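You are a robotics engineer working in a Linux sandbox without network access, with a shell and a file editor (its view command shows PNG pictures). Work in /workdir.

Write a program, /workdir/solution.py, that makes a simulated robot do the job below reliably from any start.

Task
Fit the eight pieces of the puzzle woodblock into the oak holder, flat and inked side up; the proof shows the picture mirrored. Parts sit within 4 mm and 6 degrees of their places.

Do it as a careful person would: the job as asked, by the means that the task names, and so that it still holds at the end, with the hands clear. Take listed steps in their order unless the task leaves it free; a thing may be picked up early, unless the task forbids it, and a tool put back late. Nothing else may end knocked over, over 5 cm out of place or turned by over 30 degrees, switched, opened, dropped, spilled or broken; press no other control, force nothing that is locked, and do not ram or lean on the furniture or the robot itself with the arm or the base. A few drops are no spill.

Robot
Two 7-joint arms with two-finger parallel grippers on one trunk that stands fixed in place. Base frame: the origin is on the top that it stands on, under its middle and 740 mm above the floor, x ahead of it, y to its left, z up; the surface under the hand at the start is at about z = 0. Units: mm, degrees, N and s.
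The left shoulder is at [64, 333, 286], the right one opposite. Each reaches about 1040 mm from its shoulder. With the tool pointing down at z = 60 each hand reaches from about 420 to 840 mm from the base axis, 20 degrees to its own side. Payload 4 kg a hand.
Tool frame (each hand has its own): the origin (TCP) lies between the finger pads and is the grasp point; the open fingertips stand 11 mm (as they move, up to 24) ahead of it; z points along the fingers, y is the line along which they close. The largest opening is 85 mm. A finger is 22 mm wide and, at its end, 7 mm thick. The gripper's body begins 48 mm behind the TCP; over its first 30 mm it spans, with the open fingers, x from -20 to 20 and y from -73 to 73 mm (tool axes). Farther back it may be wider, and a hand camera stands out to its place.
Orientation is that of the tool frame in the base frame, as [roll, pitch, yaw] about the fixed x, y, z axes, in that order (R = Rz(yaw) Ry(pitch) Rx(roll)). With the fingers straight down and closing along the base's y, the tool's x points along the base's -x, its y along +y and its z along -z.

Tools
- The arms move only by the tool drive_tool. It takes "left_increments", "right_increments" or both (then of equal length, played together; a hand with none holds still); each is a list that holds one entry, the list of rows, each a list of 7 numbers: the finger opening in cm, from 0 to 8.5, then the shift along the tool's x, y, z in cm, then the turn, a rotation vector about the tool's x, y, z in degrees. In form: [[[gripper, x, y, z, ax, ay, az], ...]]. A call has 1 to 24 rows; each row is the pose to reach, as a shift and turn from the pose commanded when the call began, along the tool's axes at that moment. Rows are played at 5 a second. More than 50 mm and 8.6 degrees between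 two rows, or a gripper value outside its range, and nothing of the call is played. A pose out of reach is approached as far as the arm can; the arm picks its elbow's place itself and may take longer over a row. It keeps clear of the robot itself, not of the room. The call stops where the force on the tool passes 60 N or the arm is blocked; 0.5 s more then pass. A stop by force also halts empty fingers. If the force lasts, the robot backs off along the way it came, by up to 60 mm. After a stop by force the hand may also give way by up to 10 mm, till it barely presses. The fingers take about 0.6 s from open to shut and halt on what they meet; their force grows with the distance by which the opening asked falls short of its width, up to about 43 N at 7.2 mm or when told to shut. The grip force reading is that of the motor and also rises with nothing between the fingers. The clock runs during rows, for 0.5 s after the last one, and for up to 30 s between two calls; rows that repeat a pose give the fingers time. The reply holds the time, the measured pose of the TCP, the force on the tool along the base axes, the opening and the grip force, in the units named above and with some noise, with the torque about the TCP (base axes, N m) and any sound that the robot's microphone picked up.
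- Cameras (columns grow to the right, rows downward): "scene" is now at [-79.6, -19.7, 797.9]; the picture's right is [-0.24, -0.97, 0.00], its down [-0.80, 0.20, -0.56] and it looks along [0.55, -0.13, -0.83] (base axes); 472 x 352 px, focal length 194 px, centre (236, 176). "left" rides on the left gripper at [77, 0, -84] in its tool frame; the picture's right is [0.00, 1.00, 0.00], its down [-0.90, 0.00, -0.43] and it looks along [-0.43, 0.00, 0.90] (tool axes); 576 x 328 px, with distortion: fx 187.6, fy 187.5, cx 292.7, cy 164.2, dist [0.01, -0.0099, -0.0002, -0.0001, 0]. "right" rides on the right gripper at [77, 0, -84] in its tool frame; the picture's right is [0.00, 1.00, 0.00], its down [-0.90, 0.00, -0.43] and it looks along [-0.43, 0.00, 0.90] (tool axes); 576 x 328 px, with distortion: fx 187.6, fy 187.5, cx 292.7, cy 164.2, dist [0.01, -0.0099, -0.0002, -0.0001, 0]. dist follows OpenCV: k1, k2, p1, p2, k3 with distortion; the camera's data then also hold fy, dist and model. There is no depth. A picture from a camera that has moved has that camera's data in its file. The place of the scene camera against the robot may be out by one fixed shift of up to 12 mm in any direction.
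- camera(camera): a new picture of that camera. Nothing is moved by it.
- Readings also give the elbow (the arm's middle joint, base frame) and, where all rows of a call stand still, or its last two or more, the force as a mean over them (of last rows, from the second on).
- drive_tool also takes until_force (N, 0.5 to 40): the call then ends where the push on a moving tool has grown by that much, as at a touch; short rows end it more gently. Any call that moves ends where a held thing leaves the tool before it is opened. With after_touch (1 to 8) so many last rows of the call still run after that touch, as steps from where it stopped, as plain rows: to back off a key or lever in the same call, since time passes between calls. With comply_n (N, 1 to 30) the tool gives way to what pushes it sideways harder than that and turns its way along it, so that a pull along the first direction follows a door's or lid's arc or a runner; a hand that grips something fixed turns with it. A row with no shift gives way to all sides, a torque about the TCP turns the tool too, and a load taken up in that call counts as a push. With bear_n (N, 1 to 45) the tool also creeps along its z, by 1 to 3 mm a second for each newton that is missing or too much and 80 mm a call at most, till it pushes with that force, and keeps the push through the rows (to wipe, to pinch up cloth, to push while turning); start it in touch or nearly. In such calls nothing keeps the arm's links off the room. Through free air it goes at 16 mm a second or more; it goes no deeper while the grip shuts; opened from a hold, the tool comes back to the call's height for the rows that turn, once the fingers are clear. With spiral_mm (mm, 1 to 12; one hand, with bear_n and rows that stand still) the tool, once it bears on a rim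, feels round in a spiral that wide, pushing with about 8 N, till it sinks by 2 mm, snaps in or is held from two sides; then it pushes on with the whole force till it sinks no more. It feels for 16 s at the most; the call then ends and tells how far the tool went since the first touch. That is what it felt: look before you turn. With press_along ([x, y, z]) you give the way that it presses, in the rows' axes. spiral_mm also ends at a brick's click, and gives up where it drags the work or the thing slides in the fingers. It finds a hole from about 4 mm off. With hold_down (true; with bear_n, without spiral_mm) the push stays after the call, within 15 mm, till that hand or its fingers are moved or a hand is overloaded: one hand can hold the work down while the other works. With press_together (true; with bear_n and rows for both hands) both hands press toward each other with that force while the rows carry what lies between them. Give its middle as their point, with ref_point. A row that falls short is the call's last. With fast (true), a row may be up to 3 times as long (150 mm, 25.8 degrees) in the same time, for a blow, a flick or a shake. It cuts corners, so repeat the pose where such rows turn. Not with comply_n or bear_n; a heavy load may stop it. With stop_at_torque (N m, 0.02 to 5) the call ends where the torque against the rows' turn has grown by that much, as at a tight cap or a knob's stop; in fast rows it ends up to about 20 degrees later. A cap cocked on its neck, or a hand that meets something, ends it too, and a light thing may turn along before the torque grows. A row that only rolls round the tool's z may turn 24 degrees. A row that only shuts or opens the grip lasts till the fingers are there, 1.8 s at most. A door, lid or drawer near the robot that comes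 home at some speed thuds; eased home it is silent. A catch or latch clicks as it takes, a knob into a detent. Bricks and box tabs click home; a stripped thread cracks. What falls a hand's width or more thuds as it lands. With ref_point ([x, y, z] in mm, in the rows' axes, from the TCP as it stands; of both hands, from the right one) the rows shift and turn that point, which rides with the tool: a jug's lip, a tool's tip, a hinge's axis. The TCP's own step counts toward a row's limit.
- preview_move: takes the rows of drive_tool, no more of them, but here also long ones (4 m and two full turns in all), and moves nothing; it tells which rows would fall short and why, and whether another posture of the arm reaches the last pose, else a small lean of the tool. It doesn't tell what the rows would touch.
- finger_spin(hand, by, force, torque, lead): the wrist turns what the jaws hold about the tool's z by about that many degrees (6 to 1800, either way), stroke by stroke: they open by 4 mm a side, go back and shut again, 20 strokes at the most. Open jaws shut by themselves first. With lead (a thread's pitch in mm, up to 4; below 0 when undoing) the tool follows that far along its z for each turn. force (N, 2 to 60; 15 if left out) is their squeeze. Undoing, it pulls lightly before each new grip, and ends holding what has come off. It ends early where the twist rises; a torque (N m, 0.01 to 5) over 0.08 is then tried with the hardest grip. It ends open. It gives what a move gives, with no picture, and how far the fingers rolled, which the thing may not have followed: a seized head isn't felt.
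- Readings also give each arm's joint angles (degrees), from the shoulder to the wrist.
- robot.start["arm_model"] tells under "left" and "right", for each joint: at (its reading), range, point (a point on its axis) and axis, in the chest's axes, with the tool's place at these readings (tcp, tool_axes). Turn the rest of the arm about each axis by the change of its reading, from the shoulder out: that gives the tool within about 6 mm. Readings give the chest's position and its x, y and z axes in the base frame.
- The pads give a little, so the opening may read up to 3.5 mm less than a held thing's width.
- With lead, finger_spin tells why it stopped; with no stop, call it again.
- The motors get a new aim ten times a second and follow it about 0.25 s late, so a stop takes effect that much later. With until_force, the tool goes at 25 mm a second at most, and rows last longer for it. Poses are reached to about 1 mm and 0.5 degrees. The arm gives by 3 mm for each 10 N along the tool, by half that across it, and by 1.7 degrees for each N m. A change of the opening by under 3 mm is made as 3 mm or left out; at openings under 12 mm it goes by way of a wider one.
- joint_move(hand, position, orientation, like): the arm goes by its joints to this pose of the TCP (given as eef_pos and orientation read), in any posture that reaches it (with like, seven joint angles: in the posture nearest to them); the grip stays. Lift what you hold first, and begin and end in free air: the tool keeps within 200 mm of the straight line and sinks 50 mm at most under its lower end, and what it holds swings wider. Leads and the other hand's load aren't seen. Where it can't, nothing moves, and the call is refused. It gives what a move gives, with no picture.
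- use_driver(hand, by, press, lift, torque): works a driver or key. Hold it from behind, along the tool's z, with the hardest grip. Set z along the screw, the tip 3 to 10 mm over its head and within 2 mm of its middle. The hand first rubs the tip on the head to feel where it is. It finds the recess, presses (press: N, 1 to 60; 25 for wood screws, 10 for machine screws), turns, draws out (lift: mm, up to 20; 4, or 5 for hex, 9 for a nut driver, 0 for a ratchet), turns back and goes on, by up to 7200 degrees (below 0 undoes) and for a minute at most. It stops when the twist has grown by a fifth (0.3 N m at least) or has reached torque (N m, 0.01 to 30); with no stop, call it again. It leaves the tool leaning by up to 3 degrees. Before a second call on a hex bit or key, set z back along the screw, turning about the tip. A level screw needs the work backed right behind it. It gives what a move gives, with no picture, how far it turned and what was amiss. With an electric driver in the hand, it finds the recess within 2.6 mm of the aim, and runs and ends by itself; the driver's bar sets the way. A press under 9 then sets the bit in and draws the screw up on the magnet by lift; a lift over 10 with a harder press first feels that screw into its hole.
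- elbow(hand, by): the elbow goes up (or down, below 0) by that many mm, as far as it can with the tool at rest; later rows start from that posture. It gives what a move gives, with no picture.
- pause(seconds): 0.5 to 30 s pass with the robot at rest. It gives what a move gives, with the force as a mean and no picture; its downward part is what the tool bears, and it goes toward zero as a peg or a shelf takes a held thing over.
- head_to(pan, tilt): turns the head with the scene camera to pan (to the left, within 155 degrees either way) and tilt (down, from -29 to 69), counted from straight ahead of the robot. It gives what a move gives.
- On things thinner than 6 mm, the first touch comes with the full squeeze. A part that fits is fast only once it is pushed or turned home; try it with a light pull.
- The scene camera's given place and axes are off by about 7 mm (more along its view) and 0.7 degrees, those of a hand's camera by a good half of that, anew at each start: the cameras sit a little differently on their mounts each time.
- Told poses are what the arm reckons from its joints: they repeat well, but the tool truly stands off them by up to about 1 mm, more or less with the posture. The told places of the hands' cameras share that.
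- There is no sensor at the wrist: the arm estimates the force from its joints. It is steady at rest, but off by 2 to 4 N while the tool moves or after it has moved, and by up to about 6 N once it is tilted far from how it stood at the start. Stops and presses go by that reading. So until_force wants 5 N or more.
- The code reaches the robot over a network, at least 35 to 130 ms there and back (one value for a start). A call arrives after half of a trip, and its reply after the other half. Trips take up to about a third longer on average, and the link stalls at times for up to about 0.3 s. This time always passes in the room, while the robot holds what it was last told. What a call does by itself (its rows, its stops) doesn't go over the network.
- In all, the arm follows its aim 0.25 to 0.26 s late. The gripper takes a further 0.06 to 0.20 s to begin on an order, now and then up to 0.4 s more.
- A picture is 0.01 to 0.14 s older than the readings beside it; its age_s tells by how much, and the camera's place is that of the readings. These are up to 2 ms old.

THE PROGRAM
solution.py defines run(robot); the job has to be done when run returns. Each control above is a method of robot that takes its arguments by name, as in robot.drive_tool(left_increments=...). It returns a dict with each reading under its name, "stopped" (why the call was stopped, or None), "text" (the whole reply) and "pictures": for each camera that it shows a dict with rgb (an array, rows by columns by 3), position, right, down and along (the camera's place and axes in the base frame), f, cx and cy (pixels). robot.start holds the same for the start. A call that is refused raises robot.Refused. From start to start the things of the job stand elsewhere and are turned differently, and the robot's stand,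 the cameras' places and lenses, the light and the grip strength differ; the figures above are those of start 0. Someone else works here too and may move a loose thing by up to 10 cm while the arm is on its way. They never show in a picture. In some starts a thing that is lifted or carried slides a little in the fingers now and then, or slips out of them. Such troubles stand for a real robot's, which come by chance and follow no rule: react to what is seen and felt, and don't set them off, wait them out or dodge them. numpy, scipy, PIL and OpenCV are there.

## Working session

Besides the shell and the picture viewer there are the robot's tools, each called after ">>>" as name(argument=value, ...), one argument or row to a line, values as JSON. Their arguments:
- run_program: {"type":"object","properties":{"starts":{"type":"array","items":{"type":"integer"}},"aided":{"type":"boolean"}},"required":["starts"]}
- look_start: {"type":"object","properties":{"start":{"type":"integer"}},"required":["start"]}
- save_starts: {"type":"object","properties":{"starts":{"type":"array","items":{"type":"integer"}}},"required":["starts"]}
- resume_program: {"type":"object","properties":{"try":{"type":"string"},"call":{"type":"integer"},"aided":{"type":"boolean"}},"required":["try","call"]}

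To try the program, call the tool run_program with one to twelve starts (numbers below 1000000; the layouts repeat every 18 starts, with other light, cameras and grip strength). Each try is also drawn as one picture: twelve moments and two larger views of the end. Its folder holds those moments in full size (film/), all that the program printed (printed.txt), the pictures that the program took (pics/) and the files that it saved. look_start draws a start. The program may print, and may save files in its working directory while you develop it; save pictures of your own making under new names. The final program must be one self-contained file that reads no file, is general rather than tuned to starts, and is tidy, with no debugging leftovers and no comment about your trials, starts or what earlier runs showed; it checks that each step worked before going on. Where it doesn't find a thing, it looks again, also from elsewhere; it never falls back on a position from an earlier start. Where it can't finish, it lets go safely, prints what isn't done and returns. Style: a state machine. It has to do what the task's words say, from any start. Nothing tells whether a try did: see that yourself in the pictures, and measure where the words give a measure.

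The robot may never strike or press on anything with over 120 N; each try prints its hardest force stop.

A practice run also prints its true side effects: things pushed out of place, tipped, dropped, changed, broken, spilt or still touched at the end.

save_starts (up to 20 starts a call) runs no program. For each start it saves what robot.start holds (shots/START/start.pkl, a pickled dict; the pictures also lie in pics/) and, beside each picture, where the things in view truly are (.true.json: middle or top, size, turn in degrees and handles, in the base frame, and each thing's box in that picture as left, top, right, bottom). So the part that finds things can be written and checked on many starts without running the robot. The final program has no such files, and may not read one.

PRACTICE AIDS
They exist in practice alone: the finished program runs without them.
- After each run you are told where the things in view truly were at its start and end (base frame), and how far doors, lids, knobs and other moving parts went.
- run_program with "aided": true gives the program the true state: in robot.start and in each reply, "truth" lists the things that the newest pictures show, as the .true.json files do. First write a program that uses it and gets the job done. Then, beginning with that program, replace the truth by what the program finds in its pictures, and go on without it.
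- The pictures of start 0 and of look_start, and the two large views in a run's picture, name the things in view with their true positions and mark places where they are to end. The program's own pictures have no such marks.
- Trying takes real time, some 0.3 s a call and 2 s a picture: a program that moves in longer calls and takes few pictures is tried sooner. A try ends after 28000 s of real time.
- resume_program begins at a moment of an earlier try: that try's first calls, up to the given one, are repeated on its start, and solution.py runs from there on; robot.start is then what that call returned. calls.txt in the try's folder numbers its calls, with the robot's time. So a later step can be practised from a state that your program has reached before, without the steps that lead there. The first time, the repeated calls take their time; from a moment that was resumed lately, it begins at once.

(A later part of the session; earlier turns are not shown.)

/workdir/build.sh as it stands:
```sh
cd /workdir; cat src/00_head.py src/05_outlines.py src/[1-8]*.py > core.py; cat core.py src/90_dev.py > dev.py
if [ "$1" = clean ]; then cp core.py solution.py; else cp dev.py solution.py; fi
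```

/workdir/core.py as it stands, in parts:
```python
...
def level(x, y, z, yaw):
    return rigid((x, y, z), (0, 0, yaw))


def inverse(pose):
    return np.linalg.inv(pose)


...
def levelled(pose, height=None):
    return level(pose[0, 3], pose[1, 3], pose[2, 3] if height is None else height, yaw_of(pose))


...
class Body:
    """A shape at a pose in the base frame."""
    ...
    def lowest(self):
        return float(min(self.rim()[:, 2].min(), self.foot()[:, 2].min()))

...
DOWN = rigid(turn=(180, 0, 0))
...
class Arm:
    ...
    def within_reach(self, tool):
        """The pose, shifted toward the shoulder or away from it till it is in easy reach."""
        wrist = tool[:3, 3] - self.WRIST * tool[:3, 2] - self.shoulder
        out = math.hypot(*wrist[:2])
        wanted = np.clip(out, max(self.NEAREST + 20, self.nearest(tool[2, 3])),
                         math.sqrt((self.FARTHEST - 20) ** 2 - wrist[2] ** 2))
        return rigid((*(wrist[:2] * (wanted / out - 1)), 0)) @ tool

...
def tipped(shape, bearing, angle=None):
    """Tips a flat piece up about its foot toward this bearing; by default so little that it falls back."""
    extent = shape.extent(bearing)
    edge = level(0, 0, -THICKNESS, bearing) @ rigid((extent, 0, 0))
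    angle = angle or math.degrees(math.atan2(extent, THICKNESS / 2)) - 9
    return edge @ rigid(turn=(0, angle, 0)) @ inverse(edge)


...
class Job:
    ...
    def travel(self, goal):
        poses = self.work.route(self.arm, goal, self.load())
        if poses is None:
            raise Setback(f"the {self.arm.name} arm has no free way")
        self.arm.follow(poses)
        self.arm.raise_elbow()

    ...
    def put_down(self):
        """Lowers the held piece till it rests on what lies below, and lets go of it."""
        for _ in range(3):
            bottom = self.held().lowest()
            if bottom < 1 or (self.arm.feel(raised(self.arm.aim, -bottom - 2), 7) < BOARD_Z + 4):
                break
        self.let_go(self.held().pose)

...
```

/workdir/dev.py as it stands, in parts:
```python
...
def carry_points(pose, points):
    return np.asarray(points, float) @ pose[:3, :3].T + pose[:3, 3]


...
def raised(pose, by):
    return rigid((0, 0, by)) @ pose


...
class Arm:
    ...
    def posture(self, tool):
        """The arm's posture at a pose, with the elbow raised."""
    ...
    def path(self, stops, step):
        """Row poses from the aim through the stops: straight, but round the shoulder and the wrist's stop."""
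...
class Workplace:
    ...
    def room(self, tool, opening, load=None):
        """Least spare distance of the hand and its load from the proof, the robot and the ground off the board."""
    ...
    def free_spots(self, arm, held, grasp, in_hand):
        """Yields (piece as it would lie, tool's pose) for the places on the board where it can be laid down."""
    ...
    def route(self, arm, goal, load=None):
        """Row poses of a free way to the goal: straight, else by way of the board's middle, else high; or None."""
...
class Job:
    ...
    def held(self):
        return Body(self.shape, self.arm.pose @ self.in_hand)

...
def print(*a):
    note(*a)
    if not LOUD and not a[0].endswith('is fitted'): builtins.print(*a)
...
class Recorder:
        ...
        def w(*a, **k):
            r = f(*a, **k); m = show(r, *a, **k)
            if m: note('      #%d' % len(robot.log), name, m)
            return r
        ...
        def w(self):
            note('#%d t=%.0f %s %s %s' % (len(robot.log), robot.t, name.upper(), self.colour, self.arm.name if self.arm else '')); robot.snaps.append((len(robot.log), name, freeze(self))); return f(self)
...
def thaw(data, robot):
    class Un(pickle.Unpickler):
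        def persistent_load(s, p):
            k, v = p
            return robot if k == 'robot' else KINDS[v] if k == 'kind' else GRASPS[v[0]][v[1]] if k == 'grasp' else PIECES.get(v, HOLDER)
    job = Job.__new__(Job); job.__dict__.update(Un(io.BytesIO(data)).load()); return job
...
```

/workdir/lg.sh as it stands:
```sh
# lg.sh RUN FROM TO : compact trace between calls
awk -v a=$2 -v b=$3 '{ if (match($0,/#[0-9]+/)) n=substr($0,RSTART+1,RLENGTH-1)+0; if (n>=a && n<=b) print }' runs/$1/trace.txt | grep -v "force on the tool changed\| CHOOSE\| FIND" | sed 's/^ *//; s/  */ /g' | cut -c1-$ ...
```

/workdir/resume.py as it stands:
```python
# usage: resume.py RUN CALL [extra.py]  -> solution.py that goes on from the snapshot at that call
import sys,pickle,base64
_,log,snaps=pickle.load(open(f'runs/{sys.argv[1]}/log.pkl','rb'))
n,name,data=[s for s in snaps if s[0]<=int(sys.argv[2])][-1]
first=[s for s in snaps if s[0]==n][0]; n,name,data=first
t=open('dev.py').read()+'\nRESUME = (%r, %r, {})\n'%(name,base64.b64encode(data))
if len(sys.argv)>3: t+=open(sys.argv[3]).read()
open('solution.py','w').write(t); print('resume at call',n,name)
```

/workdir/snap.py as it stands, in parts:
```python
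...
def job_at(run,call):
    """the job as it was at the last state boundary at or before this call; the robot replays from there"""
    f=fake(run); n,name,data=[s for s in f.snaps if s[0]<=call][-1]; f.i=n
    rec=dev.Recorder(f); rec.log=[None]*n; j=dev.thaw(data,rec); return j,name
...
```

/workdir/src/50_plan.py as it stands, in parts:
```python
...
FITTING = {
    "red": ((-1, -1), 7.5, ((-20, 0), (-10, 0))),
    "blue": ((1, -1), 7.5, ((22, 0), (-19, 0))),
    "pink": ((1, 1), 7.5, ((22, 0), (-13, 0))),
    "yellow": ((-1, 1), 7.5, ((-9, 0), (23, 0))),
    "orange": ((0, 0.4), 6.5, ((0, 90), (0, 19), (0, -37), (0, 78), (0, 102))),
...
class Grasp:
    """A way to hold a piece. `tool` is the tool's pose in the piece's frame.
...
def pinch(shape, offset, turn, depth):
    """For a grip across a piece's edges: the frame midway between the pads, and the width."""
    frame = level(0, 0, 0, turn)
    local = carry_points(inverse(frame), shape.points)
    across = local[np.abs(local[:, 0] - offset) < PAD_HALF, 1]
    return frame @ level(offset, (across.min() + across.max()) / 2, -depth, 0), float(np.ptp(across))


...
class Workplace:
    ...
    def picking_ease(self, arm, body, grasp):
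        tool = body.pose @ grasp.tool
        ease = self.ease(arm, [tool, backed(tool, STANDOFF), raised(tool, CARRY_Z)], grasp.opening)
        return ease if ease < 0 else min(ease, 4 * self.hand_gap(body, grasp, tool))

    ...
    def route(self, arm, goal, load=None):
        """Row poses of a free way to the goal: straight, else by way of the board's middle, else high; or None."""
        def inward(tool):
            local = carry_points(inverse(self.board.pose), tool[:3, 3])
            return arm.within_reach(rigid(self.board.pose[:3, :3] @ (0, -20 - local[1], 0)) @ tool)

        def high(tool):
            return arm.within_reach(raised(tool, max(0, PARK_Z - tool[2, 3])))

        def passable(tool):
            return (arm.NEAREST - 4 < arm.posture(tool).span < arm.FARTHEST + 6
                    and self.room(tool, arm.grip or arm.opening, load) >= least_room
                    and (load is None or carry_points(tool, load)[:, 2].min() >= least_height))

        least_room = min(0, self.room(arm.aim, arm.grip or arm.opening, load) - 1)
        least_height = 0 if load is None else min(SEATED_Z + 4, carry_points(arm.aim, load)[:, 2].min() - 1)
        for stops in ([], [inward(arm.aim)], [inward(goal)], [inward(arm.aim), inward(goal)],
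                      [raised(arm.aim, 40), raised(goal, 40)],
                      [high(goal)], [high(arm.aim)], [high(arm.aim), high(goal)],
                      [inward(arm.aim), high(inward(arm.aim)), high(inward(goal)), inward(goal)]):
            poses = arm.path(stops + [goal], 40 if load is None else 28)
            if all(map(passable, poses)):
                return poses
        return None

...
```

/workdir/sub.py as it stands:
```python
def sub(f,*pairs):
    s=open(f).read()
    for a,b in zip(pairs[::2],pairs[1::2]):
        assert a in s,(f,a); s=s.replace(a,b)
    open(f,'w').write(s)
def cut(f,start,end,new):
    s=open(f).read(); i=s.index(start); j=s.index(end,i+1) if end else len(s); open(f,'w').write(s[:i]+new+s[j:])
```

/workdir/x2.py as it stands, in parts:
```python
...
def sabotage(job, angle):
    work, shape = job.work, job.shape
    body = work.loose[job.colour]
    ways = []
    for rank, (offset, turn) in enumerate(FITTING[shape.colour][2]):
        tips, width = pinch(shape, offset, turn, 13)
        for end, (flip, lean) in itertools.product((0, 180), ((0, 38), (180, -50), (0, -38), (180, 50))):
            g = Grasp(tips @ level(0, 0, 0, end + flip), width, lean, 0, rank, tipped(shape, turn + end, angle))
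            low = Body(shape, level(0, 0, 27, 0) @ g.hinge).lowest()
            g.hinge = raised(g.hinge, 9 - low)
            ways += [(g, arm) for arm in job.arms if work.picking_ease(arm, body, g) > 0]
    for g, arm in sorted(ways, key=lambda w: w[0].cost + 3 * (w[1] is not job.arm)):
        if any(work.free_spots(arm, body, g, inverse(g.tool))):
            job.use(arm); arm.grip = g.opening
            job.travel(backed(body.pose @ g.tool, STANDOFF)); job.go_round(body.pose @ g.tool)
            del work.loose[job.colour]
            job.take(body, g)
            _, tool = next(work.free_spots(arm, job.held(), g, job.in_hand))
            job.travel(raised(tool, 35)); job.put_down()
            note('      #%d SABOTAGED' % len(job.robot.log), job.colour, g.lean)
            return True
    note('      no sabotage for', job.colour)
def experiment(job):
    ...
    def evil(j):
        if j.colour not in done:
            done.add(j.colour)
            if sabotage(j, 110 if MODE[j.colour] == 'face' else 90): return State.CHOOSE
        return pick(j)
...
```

```bash
cd /workdir && export OMP_NUM_THREADS=1; ls runs/020_start43/pics | head -5; cat > t9.py <<'EOF'
import pickle,dev
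from dev import *
_,log,snaps=pickle.load(open('runs/020_start43/log.pkl','rb'))
n,name,data=[s for s in snaps if s[0]<=239][-1]; print(n,name)
j=thaw(data,None); w=j.work; arm=j.arm
print(arm.aim[:3,3],arm.aim[:3,2],arm.posture(arm.aim),arm.twist,j.grasp.lean)
load=j.load()
k=0
for b,tool in w.free_spots(arm,j.held(),j.grasp,j.in_hand):
    goal=raised(tool,35); r=w.route(arm,goal,load)
    print(goal[:3,3],goal[:3,2],np.array(arm.posture(goal)),r and len(r))
    if k==0:
        for stops in ([raised(arm.aim,100),raised(goal,100)],):
            for p in arm.path(stops+[goal],28)[::2]: print('    ',p[:3,3],p[:3,2],np.array(arm.posture(p))[:4],round(w.room(p,arm.opening,load)),round(carry_points(p,load)[:,2].min()))
    k+=1
    if k>8: break
EOF
python t9.py
```

```text
024_left.json
024_left.png
030_right.json
030_right.png
034_right.json
239 recover
[398.78 376.31  70.19] [ 0.46  0.41 -0.79] Posture(span=np.float64(613.0285750532432), bend=26.134000571375253, twist=-66.3899716850313, elbow_out=360.56413165960396, elbow_z=np.float64(502.74733683674424)) -75.4 38
[433.9  287.06 167.2 ] [-0.18  0.93 -0.31] [541.37  59.77 -38.46 352.25 516.01] None
     [398.78 376.31  95.19] [ 0.46  0.41 -0.79] [614.71  28.05 -62.46 352.22] 89 69
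     [398.78 376.31 145.19] [ 0.46  0.41 -0.79] [621.07  32.55 -55.44 335.92] 103 119
     [400.51 371.92 174.6 ] [ 0.44  0.32 -0.84] [653.6   46.49 -49.58 338.7 ] 99 137
     [403.92 363.24 183.42] [ 0.36  0.16 -0.92] [707.36  70.75 -48.62 369.46] 93 123
     [407.28 354.7  192.24] [ 0.22  0.05 -0.97] [753.02  98.04 -51.21 421.48] 70 112
     [410.59 346.29 201.06] [ 0.05  0.   -1.  ] [785.93 105.07 -59.96 451.83] 50 103
     [413.85 338.01 209.87] [-0.12  0.02 -0.99] [803.21 109.27 -69.52 468.  ] 39 97
     [417.06 329.85 218.69] [-0.27  0.09 -0.96] [803.37 110.5  -79.38 468.58] 49 94
     [420.22 321.82 227.51] [-0.39  0.22 -0.89] [786.18 108.73 -88.72 453.22] 64 95
     [423.33 313.9  236.33] [-0.45  0.39 -0.8 ] [752.53 104.1  -96.74 422.57] 60 100
     [426.41 306.1  245.15] [-0.45  0.57 -0.68] [704.46  83.63 -88.76 370.11] 61 110
     [429.43 298.41 253.97] [-0.38  0.74 -0.55] [645.26  69.08 -77.69 337.14] 68 121
     [432.42 290.82 262.79] [-0.26  0.88 -0.4 ] [579.75  60.23 -61.59 313.88] 78 135
     [433.9  287.06 242.2 ] [-0.18  0.93 -0.31] [543.61  58.7  -47.99 318.08] 71 119
     [433.9  287.06 192.2 ] [-0.18  0.93 -0.31] [540.96  59.36 -41.42 341.09] 46 69
[408.9  287.06 167.2 ] [-0.18  0.93 -0.31] [521.72  59.41 -34.86 345.89 525.46] None
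[381.19 293.19 167.2 ] [ 0.31  0.9  -0.31] [412.38  54.54  -5.23 315.8  563.91] None
[356.19 293.19 167.2 ] [ 0.31  0.9  -0.31] [399.26  56.23  -3.6  313.02 567.04] None
[433.9  312.24 167.2 ] [-0.18  0.93 -0.31] [556.98  58.1  -40.98 357.45 507.84] None
[383.9  287.06 167.2 ] [-0.18  0.93 -0.31] [502.55  59.2  -31.37 339.91 533.87] None
[408.9  312.24 167.2 ] [-0.18  0.93 -0.31] [537.91  57.69 -37.33 351.11 517.74] None
[331.19 293.19 167.2 ] [ 0.31  0.9  -0.31] [387.31  57.86  -2.22 310.69 569.6 ] None
[381.19 318.36 167.2 ] [ 0.31  0.9  -0.31] [433.64  51.35  -5.58 320.76 558.17] None
```

```bash
cd /workdir && export OMP_NUM_THREADS=1; python - <<'EOF'
from sub import sub
sub('src/50_plan.py','''        def high(tool):''','''        def plumb(tool):
            return arm.within_reach(raised(levelled(tool @ DOWN) @ DOWN, 60))

        def high(tool):''','[raised(arm.aim, 40), raised(goal, 40)],','[plumb(arm.aim)], [plumb(goal)], [plumb(arm.aim), plumb(goal)],')
sub('x2.py','((0, 38), (180, -50), (0, -38), (180, 50))','((0, -43), (180, -43))','''            _, tool = next(work.free_spots(arm, job.held(), g, job.in_hand))
            job.travel(raised(tool, 35)); job.put_down()''','''            for _, tool in work.free_spots(arm, job.held(), g, job.in_hand):
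                if work.route(arm, raised(tool, 35), job.load()): job.travel(raised(tool, 35)); break
            job.put_down()''','sabotage(j, 110 if','sabotage(j, 104 if')
EOF
sh build.sh; python t9.py | grep -v "^    "; cat > t10.py <<'EOF'
from snap import *
exec(open('x2.py').read())
j,_=job_at('019_start43',35); w=j.work; work=w
for colour,body in w.loose.items():
    shape=body.shape; n=0;m=0
    for rank, (offset, turn) in enumerate(FITTING[shape.colour][2]):
        tips, width = pinch(shape, offset, turn, 13)
        for end, (flip, lean) in itertools.product((0, 180), ((0, -43), (180, -43))):
            g = Grasp(tips @ level(0, 0, 0, end + flip), width, lean, 0, rank, tipped(shape, turn + end, 104))
            low = Body(shape, level(0, 0, 27, 0) @ g.hinge).lowest()
            g.hinge = raised(g.hinge, 9 - low)
            for arm in j.arms:
                if work.picking_ease(arm, body, g) > 0:
                    n+=1; m+=any(work.free_spots(arm, body, g, inverse(g.tool)))
    print(colour,n,m)
EOF
python t10.py
```

```text
239 recover
[398.78 376.31  70.19] [ 0.46  0.41 -0.79] Posture(span=np.float64(613.0285750532432), bend=26.134000571375253, twist=-66.3899716850313, elbow_out=360.56413165960396, elbow_z=np.float64(502.74733683674424)) -75.4 38
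[433.9  287.06 167.2 ] [-0.18  0.93 -0.31] [541.37  59.77 -38.46 352.25 516.01] None
[408.9  287.06 167.2 ] [-0.18  0.93 -0.31] [521.72  59.41 -34.86 345.89 525.46] None
[381.19 293.19 167.2 ] [ 0.31  0.9  -0.31] [412.38  54.54  -5.23 315.8  563.91] None
[356.19 293.19 167.2 ] [ 0.31  0.9  -0.31] [399.26  56.23  -3.6  313.02 567.04] None
[433.9  312.24 167.2 ] [-0.18  0.93 -0.31] [556.98  58.1  -40.98 357.45 507.84] None
[383.9  287.06 167.2 ] [-0.18  0.93 -0.31] [502.55  59.2  -31.37 339.91 533.87] None
[408.9  312.24 167.2 ] [-0.18  0.93 -0.31] [537.91  57.69 -37.33 351.11 517.74] None
[331.19 293.19 167.2 ] [ 0.31  0.9  -0.31] [387.31  57.86  -2.22 310.69 569.6 ] None
[381.19 318.36 167.2 ] [ 0.31  0.9  -0.31] [433.64  51.35  -5.58 320.76 558.17] None
blue 4 1
yellow 0 0
pink 0 0
teal 0 0
red 0 0
purple 0 0
```

```bash
cd /workdir && export OMP_NUM_THREADS=1; for r in $(ls runs | grep "^01[34589]"); do awk -v r=$r '/^[A-Z_]+ [a-z]+: .*left the tool/ {c=$2; sub(":","",c); st=$1; want=1} want && / observe / { if (match($0, c "\\([^)]*\\)")) { print r, st, substr($0,RSTART,RLENGTH); want=0 } }' runs/$r/trace.txt; done
```

```text
013_start4 PICK purple(518.2 -258.8 23.7 yaw 9.2 tilt 6.1)
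013_start5 CARRY purple(314.6 -90.2 27.0 yaw -82.5 tilt 0.0)
014_start27 PICK pink(391.0 32.1 25.9 yaw -37.8 tilt 2.9)
014_start28 CARRY green(249.3 267.7 27.0 yaw -45.0 tilt 0.0)
014_start29 CARRY purple(641.4 -435.5 27.0 yaw 17.4 tilt 0.0)
014_start34 PICK blue(214.7 -187.1 24.9 yaw 4.3 tilt 3.1)
014_start35 CARRY blue(486.6 -464.8 27.0 yaw -147.2 tilt 0.0)
014_start35 CARRY purple(560.3 -455.1 27.0 yaw -164.6 tilt 0.0)
015_start26 PICK yellow(310.1 -154.6 27.0 yaw -43.4 tilt 0.0)
015_start26 CARRY yellow(366.2 -199.4 32.3 yaw -41.8 tilt 8.2)
015_start26 CARRY yellow(421.6 -236.0 31.6 yaw -43.9 tilt 4.8)
015_start26 PICK green(215.3 -78.6 27.0 yaw -41.9 tilt 0.0)
015_start30 SET_ASIDE yellow(244.5 371.3 27.0 yaw 178.0 tilt 0.0)
015_start30 PICK green(193.5 530.8 27.0 yaw 52.7 tilt 0.0)
018_start45 CARRY teal(391.6 337.8 32.3 yaw -0.9 tilt 34.3)
018_start49 CARRY pink(212.9 -78.3 27.0 yaw -13.9 tilt 0.0)
018_start49 CARRY teal(338.4 259.2 32.1 yaw -84.0 tilt 34.2)
018_start51 PICK purple(426.0 -194.9 26.8 yaw 105.7 tilt 4.6)
018_start51 CARRY purple(434.2 -157.0 25.0 yaw 122.5 tilt 3.0)
019_start36 CARRY blue(510.1 -444.1 29.8 yaw 23.9 tilt 20.3)
019_start36 CARRY pink(606.6 -315.5 38.6 yaw -79.8 tilt 2.7)
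```

```bash
cd /workdir && export OMP_NUM_THREADS=1; python - <<'EOF'
from sub import sub
sub('t9.py',"for stops in ([raised(arm.aim,100),raised(goal,100)],):","plumb=lambda tool: arm.within_reach(raised(levelled(tool @ DOWN) @ DOWN, 60))\n        for stops in ([plumb(arm.aim),plumb(goal)],):")
EOF
python t9.py | head -24
```

```text
239 recover
[398.78 376.31  70.19] [ 0.46  0.41 -0.79] Posture(span=np.float64(613.0285750532432), bend=26.134000571375253, twist=-66.3899716850313, elbow_out=360.56413165960396, elbow_z=np.float64(502.74733683674424)) -75.4 38
[433.9  287.06 167.2 ] [-0.18  0.93 -0.31] [541.37  59.77 -38.46 352.25 516.01] None
     [390.86 359.81  80.19] [ 0.4   0.35 -0.85] [621.33  32.32 -50.12 353.82] 85 39
     [376.09 329.02 100.19] [ 0.25  0.21 -0.95] [648.14  50.   -32.65 350.7 ] 75 32
     [362.59 300.86 120.19] [ 0.08  0.07 -0.99] [683.18  71.03 -25.13 362.09] 61 28
     [358.93 284.17 135.9 ] [ 0. -0. -1.] [701.35  82.91 -29.94 370.83] 55 33
     [364.23 277.24 147.31] [ 0. -0. -1.] [700.29  83.57 -43.41 366.54] 48 44
     [369.46 270.39 158.72] [ 0. -0. -1.] [699.57  84.34 -56.88 362.36] 46 56
     [374.64 263.62 170.13] [-0. -0. -1.] [699.18  85.2  -70.34 358.33] 48 67
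     [379.77 256.92 181.55] [-0. -0. -1.] [699.11  86.16 -83.81 354.46] 52 78
     [384.84 250.28 192.96] [-0. -0. -1.] [699.36  87.21 -97.28 350.77] 61 90
     [389.87 243.71 204.37] [-0. -0. -1.] [ 699.93   88.35 -110.74  347.29] 74 101
     [394.85 237.2  215.79] [-0. -0. -1.] [ 700.81   89.58 -124.21  344.05] 90 113
     [399.78 230.76 227.2 ] [-0. -0. -1.] [ 702.     90.9  -137.68  341.08] 109 124
     [406.09 241.18 215.2 ] [-0.05  0.24 -0.97] [ 654.62   69.36 -129.77  304.5 ] 93 93
     [412.65 252.   203.2 ] [-0.09  0.47 -0.88] [ 609.06   53.   -113.42  287.44] 81 70
     [419.46 263.24 191.2 ] [-0.13  0.67 -0.73] [570.88  44.84 -86.81 291.72] 71 55
     [426.53 274.91 179.2 ] [-0.16  0.83 -0.54] [546.39  48.18 -58.01 315.9 ] 59 47
     [433.9  287.06 167.2 ] [-0.18  0.93 -0.31] [541.37  59.77 -38.46 352.25] 33 44
[408.9  287.06 167.2 ] [-0.18  0.93 -0.31] [521.72  59.41 -34.86 345.89 525.46] None
[381.19 293.19 167.2 ] [ 0.31  0.9  -0.31] [412.38  54.54  -5.23 315.8  563.91] None
[356.19 293.19 167.2 ] [ 0.31  0.9  -0.31] [399.26  56.23  -3.6  313.02 567.04] None
[433.9  312.24 167.2 ] [-0.18  0.93 -0.31] [556.98  58.1  -40.98 357.45 507.84] None
```

```bash
cd /workdir && export OMP_NUM_THREADS=1; python - <<'EOF'
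from sub import sub
sub('src/50_plan.py','@ DOWN, 60))','@ DOWN, 100))')
sub('x2.py','((0, -43), (180, -43))','((0, 38), (180, 38), (0, -43), (180, -43))','sabotage(j, 104 if','sabotage(j, 110 if')
EOF
sh build.sh; python t9.py | grep -v "^    " | tail -4; grep "PICK teal" runs/019_start43/trace.txt; python resume.py 019_start43 $(grep "PICK teal" runs/019_start43/trace.txt | head -1 | sed 's/#\([0-9]*\).*/\1/') x2.py
```

```text
[383.9  287.06 167.2 ] [-0.18  0.93 -0.31] [502.55  59.2  -31.37 339.91 533.87] 33
[408.9  312.24 167.2 ] [-0.18  0.93 -0.31] [537.91  57.69 -37.33 351.11 517.74] 33
[331.19 293.19 167.2 ] [ 0.31  0.9  -0.31] [387.31  57.86  -2.22 310.69 569.6 ] 37
[381.19 318.36 167.2 ] [ 0.31  0.9  -0.31] [433.64  51.35  -5.58 320.76 558.17] 37
#242 t=338 PICK teal left
resume at call 242 choose
```

>>> resume_program(
  try="019_start43",
  call=242,
)

```text
start 43: the program ran to its end; ended at 510 s after 98 calls; force stops 0; side effects: none; picture: runs/021_start43/film.png
truly, at the start (base frame, mm): orange woodblock piece middle [377.0, 587.0, 18.0], turned 8.0 degrees; yellow woodblock piece middle [296.0, 397.0, 18.0], turned -67.0 degrees; pink woodblock piece middle [351.0, -20.0, 18.0], turned -178.0 degrees; green woodblock piece middle [283.0, 511.0, 18.0], turned -112.0 degrees; purple woodblock piece middle [473.0, -162.0, 18.0], turned 72.0 degrees; teal woodblock piece middle [432.0, 406.0, 18.0], turned 41.0 degrees; blue woodblock piece middle [217.0, -37.0, 17.0], turned 46.0 degrees; red woodblock piece middle [342.0, -103.0, 18.0], turned 171.0 degrees; woodblock proof middle [600.0, 110.0, 120.0], turned -90.0 degrees; oak block holder middle [340.0, 210.0, 16.0], turned -90.0 degrees; woodblock work board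 middle [360.0, 210.0, 5.0], turned -90.0 degrees; titanium white pail handle middle [788.0, 657.0, 105.0], turned to 126.0 degrees (shut -126.0, open 126.0); paint pail lid middle [778.0, 707.0, 171.0], turned 12.0 degrees; painted card cut-out middle [835.0, 518.0, 6.0], turned 104.0 degrees; steel ruler middle [862.0, 408.0, 3.0], turned 89.0 degrees; painted card cut-out middle [845.0, 524.0, 5.0], turned 101.0 degrees
truly, at the end (base frame, mm): orange woodblock piece middle [363.0, 206.0, 23.0], turned -90.0 degrees; yellow woodblock piece middle [382.0, 258.0, 23.0], turned -90.0 degrees; pink woodblock piece middle [379.0, 171.0, 23.0], turned -90.0 degrees; green woodblock piece middle [356.0, 254.0, 23.0], turned -89.0 degrees; purple woodblock piece middle [350.0, 163.0, 23.0], turned -90.0 degrees; teal woodblock piece middle [380.0, 392.0, 18.0], turned 42.0 degrees; blue woodblock piece middle [292.0, 178.0, 23.0], turned -90.0 degrees; red woodblock piece middle [295.0, 255.0, 23.0], turned -90.0 degrees; oak block holder middle [340.0, 210.0, 16.0], turned -90.0 degrees; woodblock work board middle [360.0, 210.0, 5.0], turned -90.0 degrees; woodblock proof middle [600.0, 110.0, 120.0], turned -90.0 degrees
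truly, parts that move: titanium white pail handle turns from -126 (shut) to 126 (open) degrees: 126 at the start, 126 to 126 on the way, 126 at the end
TURN_UP teal: the grip is not as wide as the piece
FIND teal: the right arm fell short
FIND teal: the right arm fell short
FIND teal: the right arm fell short
FIND teal: the right arm fell short
FIND teal: the right arm fell short
FIND teal: the right arm fell short
FIND teal: the right arm fell short
FIND teal: the right arm fell short
FIND teal: the right arm fell short
INSPECT : the right arm fell short
INSPECT : the right arm fell short
INSPECT : the right arm fell short
INSPECT : the right arm fell short
FINISH: the right arm fell short
Not fitted: teal
```

```bash
cd /workdir && sh lg.sh 021_start43 0 200 160 | head -60
```

```text
#6 feel left 0.0 z 32.8
#12 feel left 13.8 z 132.9
#13 feel left 12.4 z 132.9
#16 SABOTAGED teal 38
#21 observe -
#21 bare_patches [array([443.97, 251. , 27. ])]
#21 t=389 TURN_UP teal left
#30 fit_tumbled [432.55 257.41 23.83] x [ 0. 1. -0.01] z [-0.93 -0. -0.38] low 11.1
#35 feel left 0.0 z 55.0
TURN_UP teal: the grip is not as wide as the piece
#36 t=424 RECOVER teal right
#41 observe -
#41 bare_patches [array([454.28, 275.87, 27. ])]
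#41 t=430 TURN_UP teal right
#47 fit_tumbled [453.79 258.97 9.1 ] x [ 0.03 1. -0. ] z [ 0. -0. -1.] low 8.7
#51 feel left 0.0 z 39.5
#53 t=454 SET_ASIDE teal right
#57 feel left 11.1 z 99.4
FIND teal: the right arm fell short
#63 t=477 RECOVER teal right
FIND teal: the right arm fell short
#66 t=480 RECOVER teal right
FIND teal: the right arm fell short
#69 t=482 RECOVER teal right
FIND teal: the right arm fell short
#72 t=485 RECOVER teal right
FIND teal: the right arm fell short
#75 t=488 RECOVER teal right
FIND teal: the right arm fell short
#78 t=490 RECOVER teal right
FIND teal: the right arm fell short
#81 t=493 RECOVER teal right
FIND teal: the right arm fell short
#84 t=496 RECOVER teal right
FIND teal: the right arm fell short
#87 t=499 RECOVER teal right
#87 t=499 INSPECT None right
INSPECT : the right arm fell short
#89 t=501 RECOVER None right
#89 t=501 INSPECT None right
INSPECT : the right arm fell short
#91 t=503 RECOVER None right
#91 t=503 INSPECT None right
INSPECT : the right arm fell short
#93 t=505 RECOVER None right
#93 t=505 INSPECT None right
INSPECT : the right arm fell short
#95 t=507 RECOVER None right
#95 t=507 FINISH None right
FINISH: the right arm fell short
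Not fitted: teal
```

```bash
cd /workdir && cat calls.py; python calls.py 021_start43 50 70 200; ls runs/021_start43/pics | tr '\n' ' '
```

```text
import sys,pickle,numpy as np
_,log,snaps=pickle.load(open(f'runs/{sys.argv[1]}/log.pkl','rb'))
for i in range(int(sys.argv[2]),int(sys.argv[3])+1):
    n,k,r=log[i-1]
    if n=='camera': continue
    h=k.get('hand') or ('left' if 'left_increments' in k else 'right')
    rows=k.get(h+'_increments',[[]])[0]
    print(i,n,h,len(rows),np.round(rows[-1],1) if rows else k)
    print('    ',r if isinstance(r,str) else [r[h+'_'+x] for x in ('eef_pos','orientation','contact_force','opening','joint angles','elbow')],)
    if len(sys.argv)>4 and not isinstance(r,str): print('    ',' | '.join(l for l in r['text'].split('\n') if not l.startswith(('left_','right_','t:','chest','head')))[:int(sys.argv[4])])
50 drive_tool right 3 [ 4.2  0.   0.   2.3  0.  -0.   0. ]
     [[454.3, 229.0, 56.4], [-179.9, -37.6, 88.1], [-2.0, -1.5, -1.9], 42.0, [37.0, 53.4, -11.2, 87.1, -54.4, 21.5, 94.7], [332.1, -132.1, 537.9]]
     right joints allow a turn about the tool's z of: [280.0, -180.0]
51 drive_tool right 6 [ 4.2  0.  -0.   2.2 -0.   0.  -0. ]
     [[454.9, 242.4, 39.5], [-179.9, -37.6, 88.1], [-1.4, -3.7, -1.2], 42.0, [37.9, 56.0, -11.5, 84.8, -54.4, 20.5, 94.5], [337.9, -120.0, 521.9]]
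     right joints allow a turn about the tool's z of: [280.0, -180.0]
52 drive_tool right 1 [ 0.  0.  0. -0. -0.  0. -0.]
     [[455.0, 242.6, 39.3], [-179.9, -37.7, 88.1], [-2.3, -3.0, -1.6], 24.0, [37.9, 56.1, -11.6, 84.8, -54.4, 20.5, 94.6], [337.9, -120.0, 521.9]]
     right joints allow a turn about the tool's z of: [280.0, -180.0]
53 drive_tool right 6 [ 0.   2.2  0.  -2.8 -0.   0.  -0. ]
     [[454.9, 242.3, 74.1], [-179.9, -37.6, 88.1], [-0.9, -0.8, -4.4], 24.0, [39.6, 52.1, -8.5, 84.7, -52.1, 24.3, 89.6], [319.1, -122.9, 545.1]]
     right joints allow a turn about the tool's z of: [280.0, -180.0]
54 drive_tool right 23 [   0.    13.2   -7.9   -4.9   12.5  -31.1 -138.2]
     [[378.1, 319.1, 194.1], [-179.7, 27.4, -137.0], [-0.8, -2.3, -1.4], 24.0, [71.1, 45.3, 4.7, 65.8, 12.0, 44.8, 147.6], [162.0, -47.9, 581.2]]
     right joints allow a turn about the tool's z of: [360.0, -50.0]
55 drive_tool right 7 [  0.   -8.4   4.9  11.1   0.1 -40.    0. ]
     [[436.3, 440.9, 134.7], [-179.9, 67.4, -137.1], [-2.0, -1.0, -3.5], 24.0, [99.5, 75.2, 58.2, 72.5, 10.7, -5.7, 107.5], [0.9, 73.9, 388.0]]
     right joints allow a turn about the tool's z of: [360.0, -100.0]
56 elbow right 0 {'hand': 'right', 'by': 86.56708501577225}
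     [[437.0, 440.8, 134.7], [-179.9, 67.4, -137.2], [-2.1, -1.3, -3.5], 24.0, [95.4, 70.7, 46.6, 72.3, -44.9, -8.6, 172.3], [29.9, 68.0, 420.9]]
     right hand out of reach, approached as far as the arm can: row 1
57 drive_tool right 12 [ 0.   4.3  0.   1.8  0.  -0.   0. ]
     [[436.8, 441.4, 99.4], [-179.9, 67.4, -137.1], [-1.4, -2.4, -1.8], 24.0, [97.1, 76.4, 51.5, 71.4, -31.0, -8.4, 151.7], [17.2, 78.0, 380.1]]
     right joints allow a turn about the tool's z of: [360.0, -110.0] | stopped in row 12 (right hand): the force on the tool changed by as much as was asked; the commanded pose now lies on the row's line,
58 drive_tool right 1 [ 3.3  0.   0.  -0.   0.  -0.   0. ]
     [[437.1, 440.2, 99.3], [180.0, 67.4, -137.2], [-0.3, -2.7, -2.6], 33.2, [97.0, 76.2, 51.3, 71.7, -30.8, -8.6, 151.7], [18.2, 78.0, 381.0]]
     right joints allow a turn about the tool's z of: [360.0, -110.0]
59 drive_tool right 14 [ 3.3  0.   0.  -7.5  0.  -0.   0. ]
     [[385.7, 393.7, 128.8], [180.0, 67.4, -137.2], [-2.2, -0.9, -1.2], 32.8, [102.7, 67.0, 46.2, 87.1, -36.3, -16.4, 161.9], [-17.8, 50.9, 446.1]]
     right joints allow a turn about the tool's z of: [360.0, 0.0]
60 drive_tool right 5 [ 3.3 -4.6 -0.  -1.9  0.  -0.   0. ]
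     [[386.7, 393.4, 178.6], [179.9, 67.4, -137.3], [-4.4, -0.9, -2.6], 32.8, [102.2, 60.8, 45.3, 87.3, -41.5, -13.7, 172.3], [-10.9, 32.9, 487.1]]
     right joints allow a turn about the tool's z of: [360.0, 0.0]
61 drive_tool right 23 [  3.3   6.9 -49.7 -43.  109.8  14.8 101.6]
     [[385.8, 391.3, 178.7], [180.0, 67.4, -137.2], [-3.1, -2.5, -2.4], 32.8, [102.3, 60.6, 45.1, 87.8, -41.2, -14.1, 172.1], [-10.8, 31.9, 488.9]]
     right hand out of reach, approached as far as the arm can: row 1 (row 1: the arm would meet the robot's body; short by 40.0 mm and 4.0 degrees) | right joints allow a turn about the tool's z of: [360.
62 drive_tool right 15 [  3.3 -23.5   7.3   4.3  23.4  19.9  97.5]
     [[385.9, 391.3, 178.2], [180.0, 67.4, -137.2], [-3.1, -2.4, -2.3], 32.8, [102.2, 60.6, 45.2, 87.8, -41.2, -14.1, 172.1], [-11.1, 32.1, 487.9]]
     right hand out of reach, approached as far as the arm can: row 1 (row 1: the arm would meet the robot's body; short by 17.0 mm and 7.0 degrees) | right joints allow a turn about the tool's z of: [360.
63 drive_tool right 3 [ 3.3 -0.   0.   0.   0.  -0.   0. ]
     [[385.9, 391.3, 178.4], [180.0, 67.4, -137.2], [-3.0, -2.4, -2.4], 32.8, [102.2, 60.6, 45.2, 87.8, -41.2, -14.1, 172.1], [-11.1, 32.1, 487.9]]
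     right joints allow a turn about the tool's z of: [360.0, 0.0]
64 drive_tool right 23 [  3.3   6.7 -49.5 -42.9 109.8  14.6 101.6]
     [[385.9, 391.3, 178.4], [180.0, 67.4, -137.2], [-2.9, -2.3, -2.4], 32.8, [102.2, 60.6, 45.2, 87.8, -41.2, -14.1, 172.1], [-11.1, 32.1, 487.9]]
     right hand out of reach, approached as far as the arm can: row 1 (row 1: the arm would meet the robot's body; short by 42.0 mm and 4.0 degrees) | right joints allow a turn about the tool's z of: [360.
65 drive_tool right 15 [  3.3 -23.5   7.4   4.3  23.4  19.8  97.4]
     [[385.9, 391.3, 178.3], [180.0, 67.4, -137.2], [-3.0, -2.6, -2.3], 32.8, [102.2, 60.6, 45.2, 87.8, -41.2, -14.1, 172.1], [-11.1, 32.1, 487.9]]
     right hand out of reach, approached as far as the arm can: row 1 (row 1: the arm would meet the robot's body; short by 17.0 mm and 7.0 degrees) | right joints allow a turn about the tool's z of: [360.
66 drive_tool right 3 [ 3.3  0.   0.   0.  -0.  -0.   0. ]
     [[385.9, 391.3, 178.4], [180.0, 67.4, -137.2], [-2.9, -2.4, -2.3], 32.8, [102.2, 60.6, 45.2, 87.8, -41.2, -14.1, 172.1], [-11.1, 32.1, 487.9]]
     right joints allow a turn about the tool's z of: [360.0, 0.0]
67 drive_tool right 23 [  3.3   6.7 -49.5 -42.9 109.8  14.6 101.6]
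     [[385.9, 391.3, 178.3], [180.0, 67.4, -137.2], [-3.0, -2.5, -2.4], 32.8, [102.2, 60.6, 45.2, 87.8, -41.2, -14.1, 172.1], [-11.1, 32.1, 487.9]]
     right hand out of reach, approached as far as the arm can: row 1 (row 1: the arm would meet the robot's body; short by 42.0 mm and 4.0 degrees) | right joints allow a turn about the tool's z of: [360.
68 drive_tool right 15 [  3.3 -23.5   7.4   4.3  23.4  19.8  97.4]
     [[385.9, 391.3, 178.4], [180.0, 67.4, -137.2], [-2.9, -2.6, -2.4], 32.8, [102.2, 60.6, 45.2, 87.8, -41.2, -14.1, 172.1], [-11.1, 32.1, 487.9]]
     right hand out of reach, approached as far as the arm can: row 1 (row 1: the arm would meet the robot's body; short by 17.0 mm and 7.0 degrees) | right joints allow a turn about the tool's z of: [360.
69 drive_tool right 3 [ 3.3  0.   0.   0.  -0.  -0.   0. ]
     [[385.9, 391.3, 178.3], [180.0, 67.4, -137.2], [-3.0, -2.6, -2.5], 32.8, [102.2, 60.6, 45.2, 87.8, -41.2, -14.1, 172.1], [-11.1, 32.1, 487.9]]
     right joints allow a turn about the tool's z of: [360.0, 0.0]
70 drive_tool right 23 [  3.3   6.7 -49.5 -42.9 109.8  14.6 101.6]
     [[385.9, 391.3, 178.3], [180.0, 67.4, -137.2], [-2.9, -2.4, -2.3], 32.8, [102.2, 60.6, 45.2, 87.8, -41.2, -14.1, 172.1], [-11.1, 32.1, 487.9]]
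     right hand out of reach, approached as far as the arm can: row 1 (row 1: the arm would meet the robot's body; short by 42.0 mm and 4.0 degrees) | right joints allow a turn about the tool's z of: [360.
281_left.json 281_left.png 305_left.json 305_left.png 310_left.json 310_left.png 312_left.json 312_left.png 315_left.json 315_left.png 327_right.json 327_right.png 329_right.json 329_right.png 331_right.json 331_right.png 333_right.json 333_right.png 
```

View /workdir/runs/021_start43/film.png

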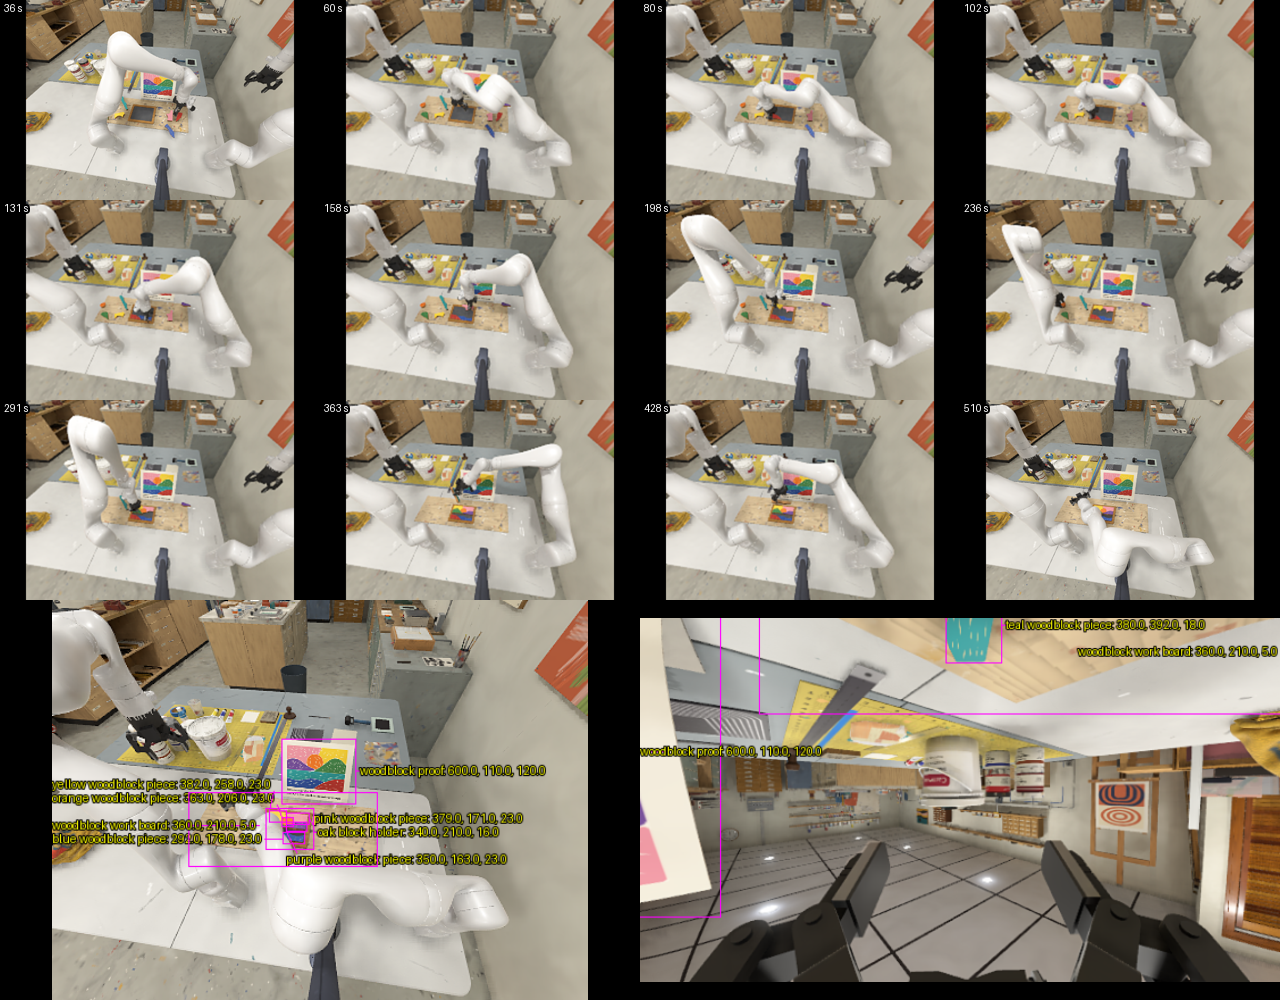

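```bash
cd /workdir && export OMP_NUM_THREADS=1; python calls.py 021_start43 33 38; python - <<'EOF'
import cv2,numpy as np,glob
fs=sorted(glob.glob('runs/021_start43/pics/*.png'))
ims=[cv2.resize(cv2.imread(f)[20:300,110:470],None,fx=1.2,fy=1.2) for f in fs[2:8]]
cv2.imwrite('v/a.png',np.vstack([np.hstack(ims[:3]),np.hstack(ims[3:])]))
EOF
```

```text
33 drive_tool right 23 [   3.6  -34.8  -72.2   25.4  -14.2   22.3 -113.5]
     [[412.2, 302.5, 95.9], [157.6, -0.1, 90.2], [-1.3, -0.9, -1.5], 35.6, [61.5, 65.2, -25.8, 44.4, 47.6, 71.5, 3.3], [247.0, 2.1, 464.9]]
34 drive_tool right 3 [ 3.6 -0.  -0.   2.3 -0.   0.  -0. ]
     [[421.3, 302.1, 74.8], [157.6, -0.2, 90.1], [-2.1, -1.7, -0.8], 35.6, [61.0, 67.0, -25.3, 44.3, 47.9, 69.6, 3.2], [253.0, 4.9, 453.1]]
35 drive_tool right 6 [ 3.6 -0.   0.   2.2 -0.   0.  -0. ]
     [[429.4, 302.9, 55.0], [157.6, -0.2, 90.2], [-0.6, -1.0, 1.5], 35.6, [60.6, 68.8, -24.8, 43.6, 48.1, 68.0, 3.4], [256.9, 8.1, 440.0]]
36 drive_tool right 1 [ 0.  0. -0. -0. -0.  0. -0.]
     [[429.4, 302.7, 54.8], [157.6, -0.2, 90.2], [-1.5, -0.8, 1.1], 0.0, [60.6, 68.8, -24.8, 43.6, 48.1, 68.0, 3.4], [256.9, 8.1, 440.0]]
37 drive_tool right 1 [ 0.  0. -0. -0. -0.  0. -0.]
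     [[429.3, 302.8, 54.8], [157.6, -0.2, 90.2], [-1.4, -0.9, 0.7], 0.0, [60.6, 68.8, -24.8, 43.6, 48.1, 68.0, 3.4], [256.9, 8.1, 440.0]]
38 drive_tool right 3 [ 0.  0. -0. -3. -0.  0. -0.]
     [[418.0, 302.7, 82.6], [157.6, -0.2, 90.2], [-1.0, -1.0, -1.5], 0.0, [61.3, 66.3, -25.0, 44.2, 47.3, 70.1, 3.4], [250.0, 3.9, 458.0]]
```

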